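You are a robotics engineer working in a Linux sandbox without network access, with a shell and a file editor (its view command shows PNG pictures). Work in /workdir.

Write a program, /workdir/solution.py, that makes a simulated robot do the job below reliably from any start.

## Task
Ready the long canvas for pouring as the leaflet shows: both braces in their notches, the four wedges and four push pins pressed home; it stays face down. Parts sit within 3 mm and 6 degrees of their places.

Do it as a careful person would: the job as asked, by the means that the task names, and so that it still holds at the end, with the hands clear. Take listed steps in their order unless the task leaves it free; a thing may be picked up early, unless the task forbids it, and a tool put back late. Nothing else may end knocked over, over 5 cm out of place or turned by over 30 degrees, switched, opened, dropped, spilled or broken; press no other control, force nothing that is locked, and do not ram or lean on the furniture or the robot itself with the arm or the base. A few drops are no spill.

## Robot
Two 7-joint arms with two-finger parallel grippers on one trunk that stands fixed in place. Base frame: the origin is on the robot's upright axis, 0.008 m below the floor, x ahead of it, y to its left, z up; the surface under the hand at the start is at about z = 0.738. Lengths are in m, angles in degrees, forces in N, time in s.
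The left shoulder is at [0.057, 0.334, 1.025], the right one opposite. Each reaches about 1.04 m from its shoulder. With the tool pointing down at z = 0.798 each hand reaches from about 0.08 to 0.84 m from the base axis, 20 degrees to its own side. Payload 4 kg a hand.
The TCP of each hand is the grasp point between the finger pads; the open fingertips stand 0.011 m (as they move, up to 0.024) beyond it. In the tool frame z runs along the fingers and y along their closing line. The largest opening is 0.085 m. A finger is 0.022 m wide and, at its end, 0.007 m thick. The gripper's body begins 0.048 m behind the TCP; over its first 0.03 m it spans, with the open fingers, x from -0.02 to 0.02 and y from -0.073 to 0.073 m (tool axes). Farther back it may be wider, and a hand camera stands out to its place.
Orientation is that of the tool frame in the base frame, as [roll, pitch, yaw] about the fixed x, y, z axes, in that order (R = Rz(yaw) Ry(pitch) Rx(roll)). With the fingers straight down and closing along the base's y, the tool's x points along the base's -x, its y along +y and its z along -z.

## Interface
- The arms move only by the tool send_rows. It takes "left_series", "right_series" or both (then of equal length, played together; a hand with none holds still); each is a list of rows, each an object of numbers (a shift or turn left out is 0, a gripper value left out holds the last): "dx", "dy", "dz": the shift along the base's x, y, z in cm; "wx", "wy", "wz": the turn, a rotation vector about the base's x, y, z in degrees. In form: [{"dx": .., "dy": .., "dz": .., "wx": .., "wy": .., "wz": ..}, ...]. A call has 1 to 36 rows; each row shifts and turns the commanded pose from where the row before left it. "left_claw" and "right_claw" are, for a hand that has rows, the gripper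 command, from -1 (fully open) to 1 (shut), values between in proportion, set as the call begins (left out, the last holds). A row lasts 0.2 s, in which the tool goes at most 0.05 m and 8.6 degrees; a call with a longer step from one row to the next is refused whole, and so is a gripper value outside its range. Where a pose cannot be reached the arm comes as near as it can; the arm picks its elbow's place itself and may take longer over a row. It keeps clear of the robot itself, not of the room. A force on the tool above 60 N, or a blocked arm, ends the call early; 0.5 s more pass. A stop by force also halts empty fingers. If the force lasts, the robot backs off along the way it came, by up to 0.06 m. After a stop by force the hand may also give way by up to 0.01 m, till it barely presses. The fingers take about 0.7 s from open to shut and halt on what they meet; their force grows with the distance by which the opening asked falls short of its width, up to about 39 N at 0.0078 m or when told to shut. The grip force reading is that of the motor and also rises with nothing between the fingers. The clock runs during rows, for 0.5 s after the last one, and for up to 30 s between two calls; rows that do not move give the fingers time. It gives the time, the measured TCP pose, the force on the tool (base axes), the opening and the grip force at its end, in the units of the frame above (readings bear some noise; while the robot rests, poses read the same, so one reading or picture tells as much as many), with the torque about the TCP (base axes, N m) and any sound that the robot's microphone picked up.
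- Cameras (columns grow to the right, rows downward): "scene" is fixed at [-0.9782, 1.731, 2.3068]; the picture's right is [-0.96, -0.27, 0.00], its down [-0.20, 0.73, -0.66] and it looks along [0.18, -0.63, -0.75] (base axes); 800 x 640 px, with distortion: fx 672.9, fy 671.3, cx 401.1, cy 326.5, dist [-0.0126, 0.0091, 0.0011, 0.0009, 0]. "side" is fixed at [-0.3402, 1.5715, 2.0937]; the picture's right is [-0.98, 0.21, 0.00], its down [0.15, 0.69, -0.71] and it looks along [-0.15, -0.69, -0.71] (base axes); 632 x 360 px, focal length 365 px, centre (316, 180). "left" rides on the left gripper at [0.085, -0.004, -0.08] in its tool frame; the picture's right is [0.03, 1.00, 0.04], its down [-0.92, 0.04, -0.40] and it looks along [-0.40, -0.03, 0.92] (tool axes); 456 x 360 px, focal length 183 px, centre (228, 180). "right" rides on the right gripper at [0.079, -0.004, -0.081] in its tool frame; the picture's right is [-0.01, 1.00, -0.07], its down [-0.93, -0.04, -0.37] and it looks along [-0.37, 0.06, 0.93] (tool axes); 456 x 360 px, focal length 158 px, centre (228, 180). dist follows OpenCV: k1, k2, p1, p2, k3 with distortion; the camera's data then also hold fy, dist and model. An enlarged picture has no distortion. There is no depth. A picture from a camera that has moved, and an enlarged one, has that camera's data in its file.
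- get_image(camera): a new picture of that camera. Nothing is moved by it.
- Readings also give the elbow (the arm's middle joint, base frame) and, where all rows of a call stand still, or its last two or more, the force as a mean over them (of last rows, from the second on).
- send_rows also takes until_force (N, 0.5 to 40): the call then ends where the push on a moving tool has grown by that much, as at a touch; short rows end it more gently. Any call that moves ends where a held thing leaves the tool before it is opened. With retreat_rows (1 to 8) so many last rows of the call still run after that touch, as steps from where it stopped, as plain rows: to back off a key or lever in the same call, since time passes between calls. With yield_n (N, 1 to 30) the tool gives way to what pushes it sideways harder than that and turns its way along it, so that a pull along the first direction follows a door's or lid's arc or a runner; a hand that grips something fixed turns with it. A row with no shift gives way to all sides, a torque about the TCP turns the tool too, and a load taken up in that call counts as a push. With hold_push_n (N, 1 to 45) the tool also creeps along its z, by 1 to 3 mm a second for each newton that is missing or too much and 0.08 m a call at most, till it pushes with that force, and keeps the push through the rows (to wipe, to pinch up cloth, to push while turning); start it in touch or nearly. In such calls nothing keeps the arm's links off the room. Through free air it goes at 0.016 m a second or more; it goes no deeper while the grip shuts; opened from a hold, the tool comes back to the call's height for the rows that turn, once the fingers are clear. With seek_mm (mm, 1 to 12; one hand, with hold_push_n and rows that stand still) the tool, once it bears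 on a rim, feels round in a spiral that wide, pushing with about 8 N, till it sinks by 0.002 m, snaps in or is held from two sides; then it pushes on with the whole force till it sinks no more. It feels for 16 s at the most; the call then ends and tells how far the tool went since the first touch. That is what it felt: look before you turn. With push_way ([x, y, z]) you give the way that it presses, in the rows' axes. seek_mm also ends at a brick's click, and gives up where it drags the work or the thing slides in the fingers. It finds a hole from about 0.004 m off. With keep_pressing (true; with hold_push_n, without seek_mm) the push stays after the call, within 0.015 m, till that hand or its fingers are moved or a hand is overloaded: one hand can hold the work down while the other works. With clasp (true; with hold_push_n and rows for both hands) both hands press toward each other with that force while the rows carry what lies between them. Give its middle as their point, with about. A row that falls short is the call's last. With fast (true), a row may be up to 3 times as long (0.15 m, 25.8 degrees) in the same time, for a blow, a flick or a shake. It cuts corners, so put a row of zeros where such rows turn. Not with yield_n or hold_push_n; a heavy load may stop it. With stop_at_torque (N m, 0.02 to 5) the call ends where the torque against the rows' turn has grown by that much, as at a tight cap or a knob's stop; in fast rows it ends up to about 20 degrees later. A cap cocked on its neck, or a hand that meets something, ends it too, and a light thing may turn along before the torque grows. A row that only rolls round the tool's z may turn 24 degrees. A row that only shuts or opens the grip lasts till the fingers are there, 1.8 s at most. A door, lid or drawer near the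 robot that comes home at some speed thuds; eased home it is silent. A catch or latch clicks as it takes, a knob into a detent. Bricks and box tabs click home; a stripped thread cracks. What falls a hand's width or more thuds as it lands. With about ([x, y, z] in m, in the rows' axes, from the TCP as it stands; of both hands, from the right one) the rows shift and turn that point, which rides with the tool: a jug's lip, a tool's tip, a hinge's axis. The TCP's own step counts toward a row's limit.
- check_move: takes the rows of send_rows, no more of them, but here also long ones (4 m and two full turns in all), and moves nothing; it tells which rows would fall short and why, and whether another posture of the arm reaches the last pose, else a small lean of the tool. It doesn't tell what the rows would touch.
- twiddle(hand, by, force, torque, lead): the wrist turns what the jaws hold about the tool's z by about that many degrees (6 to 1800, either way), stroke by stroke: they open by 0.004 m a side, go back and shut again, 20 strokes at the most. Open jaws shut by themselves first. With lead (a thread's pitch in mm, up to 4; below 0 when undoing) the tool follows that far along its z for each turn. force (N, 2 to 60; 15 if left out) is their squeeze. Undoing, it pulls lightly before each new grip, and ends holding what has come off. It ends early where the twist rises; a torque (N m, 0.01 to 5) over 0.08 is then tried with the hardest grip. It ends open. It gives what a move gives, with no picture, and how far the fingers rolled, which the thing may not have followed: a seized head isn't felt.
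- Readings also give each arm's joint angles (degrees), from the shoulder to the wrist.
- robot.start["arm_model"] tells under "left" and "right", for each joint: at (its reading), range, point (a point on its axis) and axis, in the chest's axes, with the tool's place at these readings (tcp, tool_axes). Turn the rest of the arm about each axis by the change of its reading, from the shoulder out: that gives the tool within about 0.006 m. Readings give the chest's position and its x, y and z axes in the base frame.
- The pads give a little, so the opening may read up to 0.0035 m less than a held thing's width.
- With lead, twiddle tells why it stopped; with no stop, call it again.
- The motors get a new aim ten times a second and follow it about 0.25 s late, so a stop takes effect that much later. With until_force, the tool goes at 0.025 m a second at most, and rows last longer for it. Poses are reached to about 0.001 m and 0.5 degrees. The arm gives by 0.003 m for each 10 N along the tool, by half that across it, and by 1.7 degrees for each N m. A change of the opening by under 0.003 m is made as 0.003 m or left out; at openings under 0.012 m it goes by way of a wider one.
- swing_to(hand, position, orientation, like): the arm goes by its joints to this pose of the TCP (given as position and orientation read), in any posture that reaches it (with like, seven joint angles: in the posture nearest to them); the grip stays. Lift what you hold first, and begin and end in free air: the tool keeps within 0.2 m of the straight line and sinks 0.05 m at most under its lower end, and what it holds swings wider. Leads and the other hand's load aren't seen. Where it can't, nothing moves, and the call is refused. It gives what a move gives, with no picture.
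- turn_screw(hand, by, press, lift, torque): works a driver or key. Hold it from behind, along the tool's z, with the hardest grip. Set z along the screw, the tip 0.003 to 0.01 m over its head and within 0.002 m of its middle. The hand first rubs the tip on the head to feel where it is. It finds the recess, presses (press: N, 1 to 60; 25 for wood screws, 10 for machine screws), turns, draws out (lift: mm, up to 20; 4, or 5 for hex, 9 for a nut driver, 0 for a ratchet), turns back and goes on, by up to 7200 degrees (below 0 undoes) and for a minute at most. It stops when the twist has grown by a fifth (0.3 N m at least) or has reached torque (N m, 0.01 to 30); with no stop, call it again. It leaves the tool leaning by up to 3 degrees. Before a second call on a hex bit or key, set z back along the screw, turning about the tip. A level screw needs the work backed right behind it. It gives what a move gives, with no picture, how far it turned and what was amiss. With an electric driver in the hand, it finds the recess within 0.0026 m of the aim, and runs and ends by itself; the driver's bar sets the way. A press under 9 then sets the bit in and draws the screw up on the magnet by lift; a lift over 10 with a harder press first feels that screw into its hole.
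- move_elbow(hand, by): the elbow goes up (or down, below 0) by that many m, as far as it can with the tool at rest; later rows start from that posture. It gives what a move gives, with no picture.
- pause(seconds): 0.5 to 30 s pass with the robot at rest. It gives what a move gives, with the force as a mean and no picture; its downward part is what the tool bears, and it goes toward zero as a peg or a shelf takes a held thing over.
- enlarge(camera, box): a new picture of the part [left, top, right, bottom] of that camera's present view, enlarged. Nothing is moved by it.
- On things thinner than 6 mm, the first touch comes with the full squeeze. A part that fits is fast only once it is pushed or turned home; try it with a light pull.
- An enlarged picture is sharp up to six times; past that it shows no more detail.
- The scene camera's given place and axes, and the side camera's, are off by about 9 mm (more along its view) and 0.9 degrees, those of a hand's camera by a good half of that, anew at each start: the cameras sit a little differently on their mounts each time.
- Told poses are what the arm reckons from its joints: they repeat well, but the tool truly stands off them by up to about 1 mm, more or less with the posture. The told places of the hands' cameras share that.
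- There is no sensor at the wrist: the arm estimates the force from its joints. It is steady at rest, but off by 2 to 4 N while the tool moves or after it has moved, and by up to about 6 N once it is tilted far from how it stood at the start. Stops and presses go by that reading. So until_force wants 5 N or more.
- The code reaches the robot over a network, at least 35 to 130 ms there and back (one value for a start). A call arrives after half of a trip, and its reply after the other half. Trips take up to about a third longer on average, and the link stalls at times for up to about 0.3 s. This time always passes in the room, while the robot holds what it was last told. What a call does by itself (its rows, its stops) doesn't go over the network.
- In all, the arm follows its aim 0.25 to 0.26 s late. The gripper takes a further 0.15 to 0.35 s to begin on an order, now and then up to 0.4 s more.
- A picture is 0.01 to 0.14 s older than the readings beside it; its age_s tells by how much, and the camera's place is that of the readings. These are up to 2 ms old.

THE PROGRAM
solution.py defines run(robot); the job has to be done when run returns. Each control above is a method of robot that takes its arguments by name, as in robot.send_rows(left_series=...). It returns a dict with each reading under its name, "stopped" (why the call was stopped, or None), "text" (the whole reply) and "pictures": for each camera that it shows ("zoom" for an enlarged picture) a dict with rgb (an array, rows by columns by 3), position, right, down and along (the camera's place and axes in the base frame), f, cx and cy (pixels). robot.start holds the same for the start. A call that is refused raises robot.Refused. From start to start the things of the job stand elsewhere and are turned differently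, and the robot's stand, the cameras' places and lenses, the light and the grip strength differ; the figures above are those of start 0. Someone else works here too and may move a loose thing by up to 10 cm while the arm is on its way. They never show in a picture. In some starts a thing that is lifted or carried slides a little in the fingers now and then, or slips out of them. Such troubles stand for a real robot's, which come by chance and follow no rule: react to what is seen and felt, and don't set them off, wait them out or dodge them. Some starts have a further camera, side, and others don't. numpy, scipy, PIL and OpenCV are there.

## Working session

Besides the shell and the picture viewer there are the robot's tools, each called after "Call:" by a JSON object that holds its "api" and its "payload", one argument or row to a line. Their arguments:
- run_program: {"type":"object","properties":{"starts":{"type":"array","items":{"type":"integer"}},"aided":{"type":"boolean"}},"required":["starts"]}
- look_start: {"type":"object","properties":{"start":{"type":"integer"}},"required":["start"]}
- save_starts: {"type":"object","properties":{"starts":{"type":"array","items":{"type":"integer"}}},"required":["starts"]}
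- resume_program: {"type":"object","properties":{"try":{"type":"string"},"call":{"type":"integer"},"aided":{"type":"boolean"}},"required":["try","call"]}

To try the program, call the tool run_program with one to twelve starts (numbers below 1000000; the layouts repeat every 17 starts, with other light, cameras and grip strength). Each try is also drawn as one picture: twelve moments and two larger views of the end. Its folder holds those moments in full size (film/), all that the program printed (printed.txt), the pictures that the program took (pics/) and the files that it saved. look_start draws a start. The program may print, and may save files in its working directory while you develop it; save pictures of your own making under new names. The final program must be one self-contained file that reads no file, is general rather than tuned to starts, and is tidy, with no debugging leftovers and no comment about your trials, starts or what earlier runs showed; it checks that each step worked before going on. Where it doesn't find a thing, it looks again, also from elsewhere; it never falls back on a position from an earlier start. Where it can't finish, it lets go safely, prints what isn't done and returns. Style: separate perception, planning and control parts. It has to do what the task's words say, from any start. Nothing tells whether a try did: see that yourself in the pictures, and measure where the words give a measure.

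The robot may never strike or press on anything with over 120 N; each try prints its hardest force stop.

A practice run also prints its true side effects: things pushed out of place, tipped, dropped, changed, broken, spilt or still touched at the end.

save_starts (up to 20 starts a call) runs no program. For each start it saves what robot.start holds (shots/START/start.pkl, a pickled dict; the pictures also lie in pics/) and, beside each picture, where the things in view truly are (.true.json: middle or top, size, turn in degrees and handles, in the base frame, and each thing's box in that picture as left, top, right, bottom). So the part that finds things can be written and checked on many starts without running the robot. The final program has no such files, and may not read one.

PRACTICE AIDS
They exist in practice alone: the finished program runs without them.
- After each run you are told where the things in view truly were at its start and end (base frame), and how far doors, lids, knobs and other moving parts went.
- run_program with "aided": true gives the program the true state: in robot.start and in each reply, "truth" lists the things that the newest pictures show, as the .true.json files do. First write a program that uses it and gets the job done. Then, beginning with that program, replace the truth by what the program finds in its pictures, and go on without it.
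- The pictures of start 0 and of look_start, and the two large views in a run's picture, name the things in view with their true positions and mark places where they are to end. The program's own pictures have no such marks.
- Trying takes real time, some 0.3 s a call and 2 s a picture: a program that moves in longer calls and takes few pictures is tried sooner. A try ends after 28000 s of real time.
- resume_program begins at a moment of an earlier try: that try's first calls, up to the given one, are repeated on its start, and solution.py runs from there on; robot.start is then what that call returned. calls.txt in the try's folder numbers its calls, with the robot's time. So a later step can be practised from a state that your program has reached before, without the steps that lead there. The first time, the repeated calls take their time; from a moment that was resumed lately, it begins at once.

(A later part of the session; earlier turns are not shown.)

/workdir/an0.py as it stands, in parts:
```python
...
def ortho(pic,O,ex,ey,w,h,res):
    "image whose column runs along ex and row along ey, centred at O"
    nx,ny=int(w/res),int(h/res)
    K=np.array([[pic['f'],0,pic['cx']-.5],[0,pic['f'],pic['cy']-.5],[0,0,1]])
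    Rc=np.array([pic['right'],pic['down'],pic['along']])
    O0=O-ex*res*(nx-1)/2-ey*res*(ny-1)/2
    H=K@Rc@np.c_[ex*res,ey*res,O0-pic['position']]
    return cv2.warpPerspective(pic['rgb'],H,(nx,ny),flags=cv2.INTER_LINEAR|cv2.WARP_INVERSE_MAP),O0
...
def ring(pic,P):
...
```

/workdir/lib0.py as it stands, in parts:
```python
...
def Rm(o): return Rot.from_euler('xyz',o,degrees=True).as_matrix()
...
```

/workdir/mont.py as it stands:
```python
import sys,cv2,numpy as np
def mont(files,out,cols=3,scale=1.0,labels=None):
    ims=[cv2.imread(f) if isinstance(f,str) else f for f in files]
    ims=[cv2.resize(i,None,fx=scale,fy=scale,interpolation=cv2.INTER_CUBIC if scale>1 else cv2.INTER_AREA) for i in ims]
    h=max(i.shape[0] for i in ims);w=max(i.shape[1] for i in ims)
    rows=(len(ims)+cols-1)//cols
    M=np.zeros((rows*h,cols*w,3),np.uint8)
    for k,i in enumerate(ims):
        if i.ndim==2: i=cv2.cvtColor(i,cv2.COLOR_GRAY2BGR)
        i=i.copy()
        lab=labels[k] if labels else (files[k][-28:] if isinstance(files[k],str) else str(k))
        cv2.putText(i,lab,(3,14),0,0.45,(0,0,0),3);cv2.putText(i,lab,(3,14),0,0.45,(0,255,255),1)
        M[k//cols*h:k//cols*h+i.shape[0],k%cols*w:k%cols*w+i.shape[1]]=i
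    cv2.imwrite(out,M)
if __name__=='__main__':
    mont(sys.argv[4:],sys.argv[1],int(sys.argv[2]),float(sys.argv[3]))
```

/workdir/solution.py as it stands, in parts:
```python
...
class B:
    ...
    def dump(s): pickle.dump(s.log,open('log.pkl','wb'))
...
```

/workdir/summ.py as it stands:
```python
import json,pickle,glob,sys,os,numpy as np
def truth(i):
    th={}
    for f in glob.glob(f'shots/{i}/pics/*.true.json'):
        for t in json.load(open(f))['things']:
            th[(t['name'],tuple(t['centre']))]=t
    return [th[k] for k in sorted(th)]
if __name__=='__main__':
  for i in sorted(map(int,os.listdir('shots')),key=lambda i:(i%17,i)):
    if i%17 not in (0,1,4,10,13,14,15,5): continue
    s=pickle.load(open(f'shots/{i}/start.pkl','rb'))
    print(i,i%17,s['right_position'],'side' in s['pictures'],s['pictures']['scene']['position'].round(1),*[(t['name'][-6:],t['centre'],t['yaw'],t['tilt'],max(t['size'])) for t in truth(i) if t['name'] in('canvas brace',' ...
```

```bash
cd /workdir; tail -6 runs/008_start12/printed.txt | cut -c1-400 | sed 's/  *$//'; cat > an1.py <<'E'
from an0 import *
L=pickle.load(open('runs/008_start12/log.pkl','rb'))
ims=[]
for e in L[:2]:
    G=np.array(e['state']['right_position'])
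    im,_=ortho(e['pic'],G+[0,0,.1],X,-Z,.28,.28,.0005); im=im[...,::-1].copy()
    for k in range(0,560,40):
        for j in range(0,560,40): cv2.circle(im,(k,j),1,(0,0,255) if (k==280 or j==480) else (255,128,0),-1)
    ims.append(im)
mont(ims+[L[2]['pic']['rgb'][...,::-1]],'v/a.png',3,1)
pushes,model=pickle.load(open('runs/008_start12/push.pkl','rb'))
m=model['right']
def fk(m,q):
    pts=np.array(m['point']+[m['tcp']]);ax=np.array(m['axis'])
    for i in range(7):
        Rr=Rot.from_rotvec(ax[i]*np.radians(q[i]-m['at'][i]))
        pts[i+1:]=pts[i]+Rr.apply(pts[i+1:]-pts[i]); ax[i:]=Rr.apply(ax[i:])
    return np.r_[np.cross(ax,pts[7]-pts[:7]).T,ax.T]
A=[];Bv=[]
for k in range(0,len(pushes),8):
    for j in range(1,8):
        t1,r1,_=pushes[k+j];t0,r0,_=pushes[k+j-1]
        W=lambda r:np.r_[r['right_contact_force'],r['right_torque']]
        d=np.r_[(t1-t0)[:3]/100,np.radians((t1-t0)[3:])]
        mv=np.r_[np.subtract(r1['right_position'],r0['right_position']),Rot.from_matrix(Rm(r1['right_orientation'])@Rm(r0['right_orientation']).T).as_rotvec()]
        J=fk(m,r1['right_joint angles']); w=W(r1)-W(r0)
        if k in(0,24): print(t1-t0,w,(mv*1000).round(1))
        S=np.array([1,1,1,.2,.2,.2])
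        A.append(J*(J.T@w)*S[:,None]);Bv.append((mv-d)*S)
x=np.linalg.lstsq(np.vstack(A),np.concatenate(Bv),rcond=None)[0]; print(1/x, np.std(np.vstack(A)@x-np.concatenate(Bv)))
for k in range(0,len(pushes),8):
    J=fk(m,pushes[k][1]['right_joint angles']); print(pushes[k][1]['right_position'],(J*x@J.T)[:,2]*1000)
E
python3 an1.py
```

```text
  113.5 right [0.6227, 0.1176, 0.8622] [-179.8, -0.3, -0.1] F [0.3, -1.9, -1.0] w 0.0 37.1 q [ 37  74 -17  10  16  95 -40]
  115.0 right [0.6211, 0.1166, 0.8919] [-179.7, -0.6, 0.0] F [0.0, -0.4, -0.6] w 0.0 37.0 q [ 38  75 -15   2  15 102 -39]  ['right hand out of reach, approached as far as the arm can: row 2 (row 2: joint 4 at its end (1 is at the shoulder); short by 0.031 m and 0.0 degrees)']
  116.1 right [0.6235, 0.1152, 0.8913] [-179.6, -0.7, 0.0] F [-0.7, -0.7, -0.6] w 0.0 37.0 q [ 38  76 -15   1  15 102 -38]  ['right hand out of reach, approached as far as the arm can: row 1 (row 1: joint 4 at its end (1 is at the shoulder); short by 0.027 m and 0.0 degrees)']
  117.5 right [0.5633, 0.115, 0.8913] [-179.6, -0.8, -0.1] F [1.0, -1.0, -0.9] w 0.0 36.7 q [ 37  59 -16  40  14  81 -47]
  118.9 right [0.4434, 0.115, 0.8921] [-179.6, -0.9, -0.1] F [0.5, -0.3, -0.3] w 0.0 37.6 q [ 41  46 -16  69  13  67 -58]

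[ 0.   0.  -0.5  0.   0.   0. ] [-2.    1.1  11.9   0.06  0.1   0.  ] [ 0.   0.   0.  -1.7  0.   0. ]
[ 0.   0.  -0.5  0.   0.   0. ] [-2.2   1.   11.8   0.04  0.06 -0.02] [0. 0. 0. 0. 0. 0.]
[-0.2  0.   0.   0.   0.   0. ] [ 3.1   0.9  -0.7   0.    0.06 -0.04] [0. 0. 0. 0. 0. 0.]
[ 0.  -0.2  0.   0.   0.   0. ] [-0.3   1.5   0.2   0.03 -0.01 -0.02] [ 0.  -0.1  0.   1.7  0.   0. ]
[0. 0. 0. 0. 1. 0.] [ 0.3   0.6  -0.6  -0.02 -0.4   0.07] [ 0.1 -0.1  0.   3.5  3.5  1.7]
[0. 0. 0. 1. 0. 0.] [-0.6   0.    0.3  -0.01 -0.07  0.14] [ 0.  -0.3  0.  12.2  0.   3.4]
[ 0.   0.  -0.3  0.   0.   0. ] [-1.3   1.    7.1  -0.01  0.04 -0.01] [ 0.   0.   0.  -1.7 -0.   0. ]
[ 0.   0.  -0.5  0.   0.   0. ] [-2.1  -1.7   6.2  -0.06  0.11  0.01] [ 0.   0.  -0.1  0.   0.   0. ]
[ 0.   0.  -0.5  0.   0.   0. ] [-2.2  -1.8   6.2  -0.05  0.13  0.02] [0.1 0.  0.  1.8 1.7 0. ]
[-0.2  0.   0.   0.   0.   0. ] [ 2.7   1.1  -0.8   0.06 -0.07  0.05] [-0.2 -0.1  0.1  1.7 -5.2 -1.7]
[ 0.  -0.2  0.   0.   0.   0. ] [ 0.8   2.8  -0.5   0.07 -0.01 -0.06] [ 0.  -0.1  0.   3.5 -1.8  0. ]
[0. 0. 0. 0. 1. 0.] [ 1.6   0.5  -0.5   0.02 -0.12  0.04] [ 0.3 -0.1  0.   5.3 13.9  0. ]
[0. 0. 0. 1. 0. 0.] [-0.4  -1.3   0.3  -0.07  0.01 -0.06] [ 0.  -0.2  0.  10.5 -1.8 -0. ]
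[ 0.   0.  -0.3  0.   0.   0. ] [-1.5  -1.1   3.8  -0.03  0.    0.  ] [ 0.   0.   0.  -0.  -1.7  0. ]
[ -866.7194   434.2756   470.343  -2272.285    132.4534   162.6972 -1076.7584] 0.0006136388907426188
[0.3849, -0.5082, 0.7723] [ 0.1571 -0.0782  0.3014 -0.4728 -0.6256  0.1053]
[0.5237, -0.5251, 0.7724] [ 0.2269 -0.0845  0.5648 -0.3984 -0.9883  0.0097]
[0.3355, -0.0892, 0.7725] [ 0.1051  0.1187  0.272   0.3194 -0.6539  0.1953]
[0.6228, 0.1179, 0.7726] [ 0.2735  0.2568  1.1544  0.965  -1.1996  0.0628]
```

View /workdir/v/a.png

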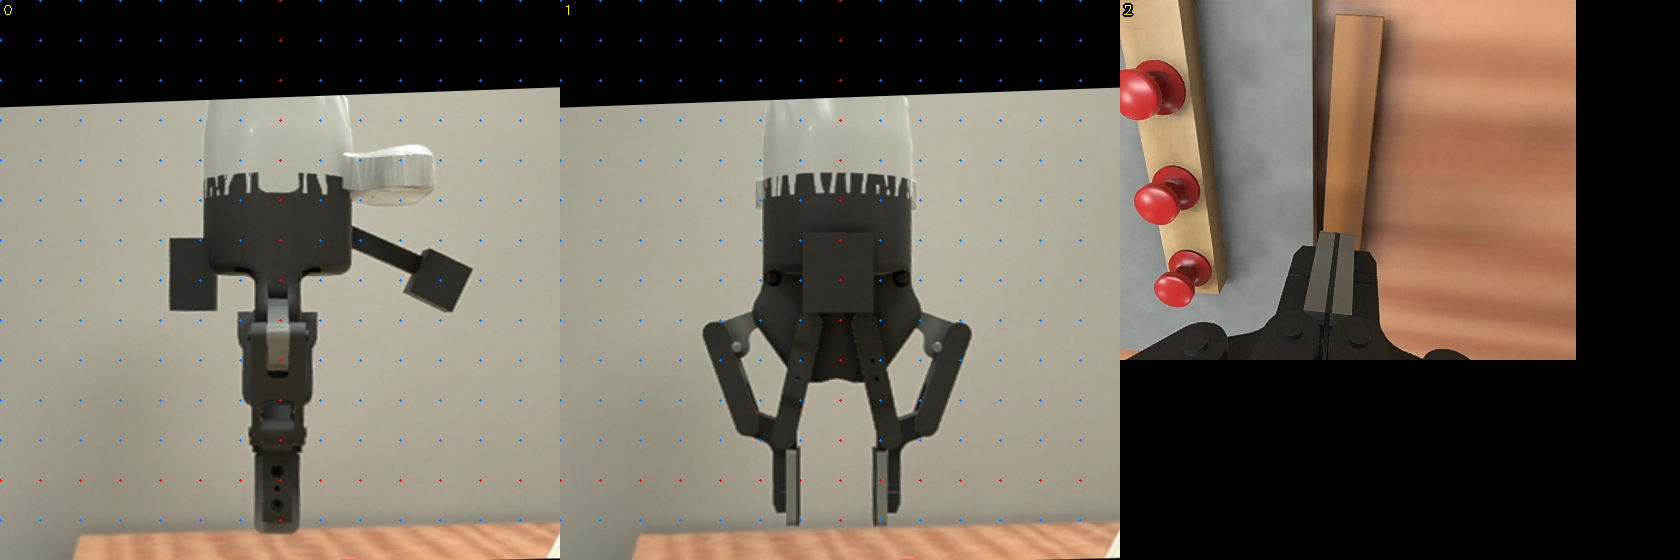

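```bash
cd /workdir; mkdir -p src; cat > src/a_geom.py <<'E'
"""Readies a long canvas for pouring: two braces, then four wedges, then four push pins.

Lengths are in metres, angles in degrees, forces in newtons. A pose is a 4 x 4 matrix in the
robot's base frame unless said otherwise.
"""
import itertools
from dataclasses import dataclass

import cv2
import numpy as np
from scipy.optimize import least_squares
from scipy.spatial.transform import Rotation

# ==================================================================================================
# Geometry
# ==================================================================================================

X, Y, Z = np.eye(3)
CORNERS = np.array([(-1, -1), (-1, 1), (1, 1), (1, -1)])


def turn(axis, degrees=1.0):
    return Rotation.from_rotvec(np.multiply(axis, degrees), degrees=True).as_matrix()


def rotation_vector(rotation):
    return Rotation.from_matrix(rotation).as_rotvec(degrees=True)


def make_pose(position=(0, 0, 0), rotation=np.eye(3)):
    pose = np.eye(4)
    pose[:3, :3], pose[:3, 3] = rotation, position
    return pose


def inverse(pose):
    return make_pose(-pose[:3, :3].T @ pose[:3, 3], pose[:3, :3].T)


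def apply(pose, points):
    return np.asarray(points) @ pose[:3, :3].T + pose[:3, 3]


def shifted(pose, by):
    return make_pose(pose[:3, 3] + by, pose[:3, :3])


def nudged(pose, change):
    """The pose after a shift (mm) and a turn (degrees), both in its own axes."""
    return pose @ make_pose(np.divide(change[:3], 1000), turn(change[3:]))


def length(vector):
    return np.linalg.norm(vector, axis=-1)


def unit(vector):
    return vector / np.maximum(length(vector), 1e-12)[..., None]


def wrapped(angle):
    return (angle + 180) % 360 - 180


def heading(vector):
    return np.degrees(np.arctan2(vector[1], vector[0]))


def angle_between(a, b):
    return np.degrees(np.arccos(np.clip(a @ b, -1, 1)))


def circle(count):
    angles = np.linspace(0, 2 * np.pi, count, endpoint=False)
    return np.c_[np.cos(angles), np.sin(angles)]


def box_corners(xs, ys, zs):
    return np.array(list(itertools.product(xs, ys, zs)), float)


E
cat > src/b_kit.py <<'E'
# ==================================================================================================
# Shapes of the kit (at its nominal size) and of the hand
# ==================================================================================================

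# The canvas frame lies in the top of the bars: x across them and away from the robot, y to the left.
CANVAS_HALF = np.array([0.1, 0.2])
CANVAS_DEPTH = 0.0296
BAR_WIDTH = 0.035
CLOTH_HEM = 0.009
RING_AT = np.array([0.0780, 0.1775])
RING_RADIUS = 0.0086
NOTCH_AT = 0.0667
BOARD_THICKNESS = 0.0157
WORK_HEIGHT = 0.775  # where the search for the canvas begins; its real height is measured

FINGERS_DOWN = np.diag([1.0, -1.0, -1.0])
FULL_OPENING = 0.085
WRIST_TO_TCP = 0.31


def fingertip(opening):
    """How far the fingertips stand beyond the TCP."""
    return np.interp(opening, [0, 0.02, 0.042, 0.064, 0.085], [0.0235, 0.024, 0.0222, 0.018, 0.011])


def hand_hulls(opening):
    """The fingers, their linkages and the palm, as convex point sets in the tool frame."""
    tip, half = fingertip(opening), opening / 2
    hulls = [np.r_[box_corners((-0.013, 0.013), (-0.02, 0.02), [-0.048]),
                   box_corners((-0.02, 0.02), (-0.045, 0.045), [-0.075])]]
    for side in (-1, 1):
        pad = box_corners((-0.011, 0.011), (half, half + 0.0075), (tip - 0.038, tip))
        back = box_corners((-0.008, 0.008), (half + 0.007, half + 0.0145), (tip - 0.04, tip - 0.006))
        link = np.r_[box_corners((-0.014, 0.014), (half + 0.001, half + 0.018), [tip - 0.037]),
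                     box_corners((-0.018, 0.018), (half + 0.001, half + 0.034), [tip - 0.045]),
                     box_corners((-0.02, 0.02), (0.005, 0.068), [-0.068])]
        hulls += [hull * (1, side, 1) for hull in (pad, back, link)]
    return hulls


@dataclass
class Canvas:
    """Where the canvas lies and how large the kit is against its nominal size."""
    pose: np.ndarray
    scale: float

    def point(self, local):
        return apply(self.pose, np.multiply(local, self.scale))

    def local(self, points):
        return apply(inverse(self.pose), points) / self.scale

    def rings(self):
        return self.point(np.c_[CORNERS * RING_AT, np.zeros(4)])


E
cat > src/c_view.py <<'E'
# ==================================================================================================
# Perception
# ==================================================================================================


def camera_pose(picture):
    axes = np.c_[picture["right"], picture["down"], picture["along"]]
    return make_pose(picture["position"], Rotation.from_matrix(axes).as_matrix())


class View:
    """A hand camera's picture with its geometry and the pixels that the hand leaves free."""

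    def __init__(self, picture, mount, correction, opening):
        self.rgb = picture["rgb"]
        self.focal = picture["f"]
        self.centre = np.array([picture["cx"], picture["cy"]]) - 0.5
        self.told = camera_pose(picture)
        self.pose = self.told @ correction
        self.tool = self.told @ inverse(mount)
        self.opening = opening
        self.free = np.ones(self.rgb.shape[:2], np.uint8)
        for hull in hand_hulls(opening):
            outline = cv2.convexHull(self.project(apply(self.tool, hull)).round().astype(np.int32))
            cv2.fillConvexPoly(self.free, outline, 0)
        margin = 2 * int(1 + 0.006 * self.focal) + 1
        self.free = cv2.erode(self.free, np.ones((margin, margin), np.uint8), borderValue=0)

    def project(self, points):
        local = apply(inverse(self.pose), points)
        return self.centre + self.focal * local[..., :2] / np.maximum(local[..., 2:], 0.005)

    def ray(self, pixels):
        flat = (np.asarray(pixels) - self.centre) / self.focal
        return unit(np.concatenate([flat, np.ones_like(flat[..., :1])], -1) @ self.pose[:3, :3].T)

    def at_height(self, pixels, z):
        ray = self.ray(pixels)
        return self.pose[:3, 3] + ray * (z - self.pose[2, 3]) / np.minimum(ray[..., 2:], -1e-3)

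    def sees(self, points):
        column, row = np.moveaxis(self.project(points).round().astype(int), -1, 0)
        rows, columns = self.free.shape
        return self.free[row.clip(0, rows - 1), column.clip(0, columns - 1)] > 0

    def pixel_size(self, point):
        return apply(inverse(self.pose), point)[2] / self.focal

    def log_colour(self, blur=0.7):
        return np.log(cv2.GaussianBlur(self.rgb.astype(np.float32), (0, 0), blur) + 12)

    def sample(self, image, points):
        """The image's values at a two-dimensional array of points in space."""
        pixels = self.project(points).astype(np.float32)
        return cv2.remap(image, pixels, None, cv2.INTER_LINEAR, borderMode=cv2.BORDER_REPLICATE)


def plane_grid(pose, half, step):
    """A square of points in the pose's xy plane, indexed by x, then y."""
    line = np.arange(-round(half / step), round(half / step) + 1) * step
    return pose[:3, 3] + line[:, None, None] * pose[:3, 0] + line[None, :, None] * pose[:3, 1]


def patch_mean(image, offset, size, step):
    """For each cell of a grid image, the mean over a patch that lies at an offset from it."""
    cells = tuple(2 * round(extent / step / 2) + 1 for extent in size[::-1])
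    shift = np.float32([[1, 0, -offset[1] / step], [0, 1, -offset[0] / step]])
    return cv2.warpAffine(cv2.blur(image, cells), shift, image.shape[1::-1])


# ---- the canvas ----------------------------------------------------------------------------------


def spot_canvas(view):
    """A rough canvas: four bars that are warmer in colour than what lies on both sides of them."""
    step = 0.005
    colour = view.log_colour()
    warmth = (colour[..., 0] + colour[..., 1]) / 2 - colour[..., 2]
    below = np.r_[view.pose[:2, 3], WORK_HEIGHT]
    best_score, best = 0.4, None
    for yaw in np.arange(-45, 46, 3):
        grid = plane_grid(make_pose(below, turn(Z, yaw)), 0.6, step)
        image = view.sample(warmth, grid)
        seen = view.sees(grid).astype(np.float32)
        for scale in np.arange(0.86, 1.15, 0.04):
            score = 0
            for axis, side, part in itertools.product((0, 1), (-1, 1), (-1, 1)):
                across, along = np.eye(2)[axis], np.eye(2)[1 - axis]
                run = (CANVAS_HALF[1 - axis] - BAR_WIDTH - 0.01) * scale
                middle = (CANVAS_HALF[axis] - (BAR_WIDTH + CLOTH_HEM) / 2) * scale
                size = 0.01 * across + run * along
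                inner, bar, outer = (side * (middle + out) * across + part * run / 2 * along
                                     for out in (-0.045, 0, 0.021))
                contrast = patch_mean(image, bar, size, step) - np.maximum(
                    patch_mean(image, inner, size, step), patch_mean(image, outer, size, step))
                score = score + np.tanh(contrast / 0.25) * patch_mean(seen, bar, size, step) / 8
            cell = np.unravel_index(score.argmax(), score.shape)
            if score[cell] > best_score:
                best_score, best = score[cell], Canvas(make_pose(grid[cell], turn(Z, yaw)), scale)
    return best


def find_ring(view, near, within):
    """The pixel at the middle of the ring printed round a pin hole, or None."""
    step = 0.0003
    grid = plane_grid(make_pose(near), within + 1.5 * RING_RADIUS, step)
    image = cv2.GaussianBlur(view.sample(view.log_colour(), grid)[..., :2].mean(-1), (0, 0), 1)
    lines = cv2.morphologyEx(image, cv2.MORPH_BLACKHAT, np.ones((11, 11), np.uint8)) * view.sees(grid)
    matches = []
    for radius in range(round(0.85 * RING_RADIUS / step), round(1.15 * RING_RADIUS / step)):
        kernel = cv2.circle(np.zeros((81, 81), np.float32), (40, 40), radius, 1, 2)
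        _, match, _, cell = cv2.minMaxLoc(cv2.filter2D(lines.clip(0, 0.2), -1, kernel / kernel.sum()))
        matches.append((match, radius, cell))
    match, radius, centre = max(matches)
    if match < 0.11:
        return None
    spokes = circle(72)
    terms = np.c_[np.ones(72), spokes, spokes[:, 0] * spokes[:, 1], spokes[:, 0] ** 2 - 0.5]
    for _ in range(3):
        radii = radius + np.arange(-6, 6.1, 0.5)
        cells = np.float32(centre + spokes[:, None] * radii[:, None])
        darkness = cv2.remap(lines, cells, None, cv2.INTER_LINEAR)
        weight = np.maximum(darkness - 0.5 * darkness.max(1, keepdims=True), 1e-9)
        found = weight @ radii / weight.sum(1)
        fit = np.linalg.lstsq(terms, found, rcond=None)[0]
        radius, centre = fit[0], centre + fit[1:3]
    if np.std(terms @ fit - found) > 0.6 or darkness.max(1).min() < 0.04:
        return None
    return view.project(grid[0, 0] + step * np.r_[centre[::-1], 0])


def fit_canvas(sightings, guess, correction=None):
    """Fits the canvas to ring sightings, each (view, ring number, pixel).

    Without a correction of the camera's mount, that is fitted too, with the canvas's height and
    size. Returns the canvas, the correction and how far each sighting misses its ring.
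    """
    def unpack(values):
        change = np.r_[values, np.zeros(11 - len(values))]
        pose = nudged(guess.pose, [change[0], change[1], change[3], 0, 0, change[2]])
        mount = nudged(np.eye(4), change[5:]) if correction is None else correction
        return Canvas(pose, guess.scale + change[4] / 100), mount

    def misses(values):
        canvas, mount = unpack(values)
        rings, rows = canvas.rings(), []
        for view, number, pixel in sightings:
            local = apply(inverse(view.told @ mount), rings[number])
            rows.append(local[:2] - local[2] * (pixel - view.centre) / view.focal)
        return np.array(rows)

    spread = np.array([50, 50, 5, 20, 6, 4, 4, 6, 0.6, 0.6, 0.6])[:11 if correction is None else 3]
    values = least_squares(lambda v: np.r_[misses(v).ravel() / 0.0003, v / spread],
                           np.zeros(len(spread)), loss="soft_l1", f_scale=2).x
    return *unpack(values), length(misses(values))


E
cat > src/e_plan.py <<'E'
# ==================================================================================================
# Planning
# ==================================================================================================

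UPPER_ARM, FOREARM = 0.4208, 0.3143


def lean_and_yaw(rotation):
    """Splits the tool's orientation into a yaw about the vertical and a lean (rotation vector)."""
    lean = unit(np.cross(-Z, rotation[:, 2])) * angle_between(-Z, rotation[:, 2])
    return lean, heading(turn(-lean) @ rotation[:, 0])


def tool_rotation(lean, yaw):
    return turn(lean) @ turn(Z, yaw) @ FINGERS_DOWN


def wrist_from(shoulder, tool):
    return tool[:3, 3] - WRIST_TO_TCP * tool[:3, 2] - shoulder


def strain(shoulder, tool):
    """How awkward a tool pose is with the elbow up: 0 is easy, infinity is out of reach."""
    wrist = wrist_from(shoulder, tool)
    distance, radius = length(wrist), length(wrist[:2])
    if not 0.29 < distance < 0.722 or radius < 0.2:
        return np.inf
    dip = np.arccos((distance ** 2 + FOREARM ** 2 - UPPER_ARM ** 2) / (2 * distance * FOREARM))
    forearm_slope = np.degrees(np.arctan2(wrist[2], radius) - dip)
    bend = forearm_slope - heading([tool[:2, 2] @ wrist[:2] / radius, tool[2, 2]])
    roll = abs(wrapped(lean_and_yaw(tool[:3, :3])[1] - heading(wrist)))
    if not 14 < bend < 108 or roll > 150:
        return np.inf
    return (max(0, distance - 0.68) / 0.04 + max(0, roll - 100) / 50
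            + max(0, 25 - bend) / 10 + max(0, bend - 98) / 10)


def viewpoint(shoulder, mount, target, distance, roll=0.0, least_lean=0.0):
    """A tool pose that puts the camera as nearly over the target as the arm allows, or None."""
    outward = heading(target - shoulder)
    for lean in sorted(range(-30, 55, 5), key=abs):
        rotation = (turn(Z, outward) @ turn(Y, -lean) @ turn(Z, roll) @ turn(Y, -least_lean)
                    @ FINGERS_DOWN)
        sight = turn(Z, outward) @ turn(Y, -lean) @ Z
        tool = make_pose(target + distance * sight - rotation @ mount[:3, 3], rotation)
        if strain(shoulder, tool) < 0.8:
            return tool
    return None


def path(start, goal, start_yaw, goal_yaw, pace):
    """Evenly spaced tool poses up to the goal; the yaws say which way round the hand turns."""
    start_lean, goal_lean = lean_and_yaw(start[:3, :3])[0], lean_and_yaw(goal[:3, :3])[0]
    shift = goal[:3, 3] - start[:3, 3]
    swing = abs(goal_yaw - start_yaw) + length(goal_lean - start_lean)
    count = int(max(length(shift) / pace, swing / 7.5)) + 1
    return [make_pose(start[:3, 3] + share * shift,
                      tool_rotation(start_lean + share * (goal_lean - start_lean),
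                                    start_yaw + share * (goal_yaw - start_yaw)))
            for share in np.arange(1, count + 1) / count]


E
cat > src/g_arm.py <<'E'
# ==================================================================================================
# Control
# ==================================================================================================


class Setback(Exception):
    """A step didn't work out; the job looks again and tries anew."""


class Arm:
    """One arm with its gripper and camera."""

    def __init__(self, robot, side):
        self.robot, self.side = robot, side
        self.reading = robot.start
        self.shoulder = np.add(robot.start["chest position"], robot.start["arm_model"][side]["point"][1])
        self.aim = self.pose
        self.whole_picture = robot.get_image(camera=side)["pictures"][side]
        self.mount = inverse(self.pose) @ camera_pose(self.whole_picture)
        self.correction = np.eye(4)
        self.canvas = None

    @property
    def pose(self):
        rotation = Rotation.from_euler("xyz", self.reading[f"{self.side}_orientation"], degrees=True)
        return make_pose(self.reading[f"{self.side}_position"], rotation.as_matrix())

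    @property
    def force(self):
        return np.array(self.reading[f"{self.side}_contact_force"])

    @property
    def opening(self):
        return self.reading[f"{self.side}_gripper_width"]

    def path_to(self, goal, pace):
        """The way from the commanded pose to the goal that keeps the last joint off its stops."""
        forearm = wrist_from(self.reading[f"{self.side}_elbow"], self.pose)
        roll = self.reading[f"{self.side}_joint angles"][6] * (1 if self.side == "right" else -1)
        now, neutral = heading(forearm) + roll, heading(wrist_from(self.shoulder, goal))
        return path(self.aim, goal, now + wrapped(lean_and_yaw(self.aim[:3, :3])[1] - now),
                    neutral + wrapped(lean_and_yaw(goal[:3, :3])[1] - neutral), pace)

    def follow(self, poses, opening=None, **options):
        """Runs through the poses; tells whether the call was stopped on the way."""
        if opening is not None:
            options[f"{self.side}_claw"] = float(np.clip(1 - 2 * opening / FULL_OPENING, -1, 1))
        for first in range(0, len(poses), 36):
            rows = []
            for pose in poses[first:first + 36]:
                step = np.r_[100 * (pose[:3, 3] - self.aim[:3, 3]),
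                             rotation_vector(pose[:3, :3] @ self.aim[:3, :3].T)]
                rows.append(dict(zip(("dx", "dy", "dz", "wx", "wy", "wz"), step.tolist())))
                self.aim = pose
            self.reading = self.robot.send_rows(**{f"{self.side}_series": rows}, **options)
            if self.reading["stopped"] or "out of reach" in self.reading["text"]:
                self.aim = self.pose
                return True
        return False

    def move(self, goal, pace=0.04, opening=None):
        """A move through free air that ends at rest."""
        if self.follow(self.path_to(goal, pace) + [goal] * 2, opening):
            raise Setback(f"the {self.side} arm stopped short: {self.reading['stopped'] or 'out of reach'}")

    def look(self, target=None, span=None):
        """A view from where the hand is: whole, or enlarged to show the span round the target."""
        if target is None:
            picture = self.robot.get_image(camera=self.side)["pictures"][self.side]
        else:
            whole = self.outlook()
            full = np.array(whole.free.shape[::-1])
            size = full * np.clip(span / whole.pixel_size(target) / full[1], 1 / 6, 1)
            corner = np.clip(whole.project(target) - size / 2, 0, full - size)
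            box = np.r_[corner, corner + size].round().astype(int).tolist()
            picture = self.robot.enlarge(camera=self.side, box=box)["pictures"]["zoom"]
        return View(picture, self.mount, self.correction, self.opening)

    def outlook(self):
        """The geometry of the camera's present view, without a new picture."""
        camera = self.pose @ self.mount
        placed = dict(zip(("right", "down", "along", "position"), camera[:3].T))
        return View({**self.whole_picture, **placed}, self.mount, self.correction, self.opening)


E
cat > collect.py <<'E'
import pickle, time
def run(robot):
    log=[]; t0=time.process_time()
    def keep(tag,v,**k): log.append(dict(tag=tag,view=dict(v.__dict__),**k)); return v
    truth={}
    class Spy:
        start=robot.start
        def __getattr__(s,n):
            def f(**k):
                r=getattr(robot,n)(**k)
                for t in r.get('truth',[]): truth[(t['name'],tuple(np.round(t['centre'],2)))]=t
                return r
            return f
    sp=Spy()
    try:
        L,R=Arm(sp,'left'),Arm(sp,'right')
        L.move(make_pose([.3,.52,1.1],tool_rotation(0*Z,0)),opening=.004)
        R.move(make_pose([.42,-.22,1.08],tool_rotation(0*Z,0)),opening=.004)
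        v=keep('look',R.look()); cv=spot_canvas(v); S=[]
        def rings(arm,cv,within):
            for i,P in enumerate(cv.rings()):
                if arm.outlook().sees(P):
                    v=arm.look(P,2*within+.04); px=find_ring(v,P,within)
                    if px is None: print('noring',i); keep('noring',v,P=P)
                    else: S.append((v,i,px))
        rings(R,cv,.03)
        for roll,lean,d in((80,22,.28),(-80,22,.28),(0,0,.22)):
            cv,R.correction,m=fit_canvas(S,cv)
            R.move(viewpoint(R.shoulder,R.mount,cv.point([.02*(roll==0),0,0]),d,roll,lean))
            rings(R,cv,.025)
        cv,R.correction,m=fit_canvas(S,cv)
        print('canvas',cv.pose[:3,3].round(4),heading(cv.pose[:,0]).round(2),round(cv.scale,4),len(S),(m.max()*1000).round(2),[(t['centre'],t['foot_top_z'][1],t['size'][0]) for t in truth.values() if 'blank' in t['name']])
        for y in(.5,.25,0,-.25,-.5):
            T=viewpoint(R.shoulder,R.mount,cv.point([0,y,-.03]),.36)
            if T is None: print('noview',y); continue
            R.move(T)
            for x in(-.12,.1): keep('tile',R.look(cv.point([x,y,-.03]),.39))
        th=sorted([t for t in truth.values() if t['name'] in('canvas brace','canvas wedge','giant push pin')],key=lambda t:t['centre'][1])
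        n=0
        for t in th:
            P=np.array(t['centre']); n+=1
            if 'brace' in t['name']:
                R.move(viewpoint(R.shoulder,R.mount,P,.22)); keep('brace',R.look(P,.22),truth=t)
            elif n%2:
                for dy in(-.05,.05):
                    R.move(viewpoint(R.shoulder,R.mount,P+[0,dy,0],.19)); keep('small',R.look(P,.08),truth=t)
    finally:
        pickle.dump(dict(log=log,truth=list(truth.values()),canvas=(cv.pose,cv.scale),S=[(v.told,v.centre,v.focal,i,px) for v,i,px in S],corr=R.correction,mount=R.mount),open('data.pkl','wb')); print('cpu',time.process_time()-t0)
E
cat src/a_geom.py src/b_kit.py src/c_view.py src/e_plan.py src/g_arm.py collect.py > solution.py
cat > t1.py <<'E'
from solution import *
from summ import truth
import time
for i in (0,3,8,13,15,30):
    s=pickle.load(open(f'shots/{i}/start.pkl','rb')); p=s['pictures']['right']
    T=make_pose(s['right_position'],Rotation.from_euler('xyz',s['right_orientation'],degrees=True).as_matrix())
    v=View(p,inverse(T)@camera_pose(p),np.eye(4),.085); t=time.time(); c=spot_canvas(v)
    print(i,c and (c.pose[:3,3].round(3),heading(c.pose[:,0]),c.scale),[(t['centre'],t['yaw']+90) for t in truth(i) if 'blank' in t['name']],time.time()-t)
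E
python3 t1.py
```

```text
0 (array([ 0.51 , -0.197,  0.775]), np.float64(9.0), np.float64(1.02)) [([0.513, -0.197, 0.768], 8.0)] 2.1962108612060547
3 (array([ 0.536, -0.088,  0.775]), np.float64(3.0000000000000004), np.float64(0.9800000000000001)) [([0.545, -0.093, 0.758], 1.0)] 2.2613487243652344
8 (array([ 0.488, -0.277,  0.775]), np.float64(-3.0000000000000004), np.float64(0.9400000000000001)) [([0.496, -0.287, 0.758], -3.0)] 2.2249245643615723
13 (array([ 0.415, -0.412,  0.775]), np.float64(-12.0), np.float64(0.9)) [] 2.2546956539154053
15 (array([ 0.603, -0.054,  0.775]), np.float64(15.000000000000002), np.float64(1.02)) [([0.593, -0.049, 0.766], 14.0)] 2.264629364013672
30 (array([ 0.428, -0.397,  0.775]), np.float64(-15.000000000000002), np.float64(1.02)) [([0.423, -0.404, 0.769], -14.0)] 2.2984859943389893
```

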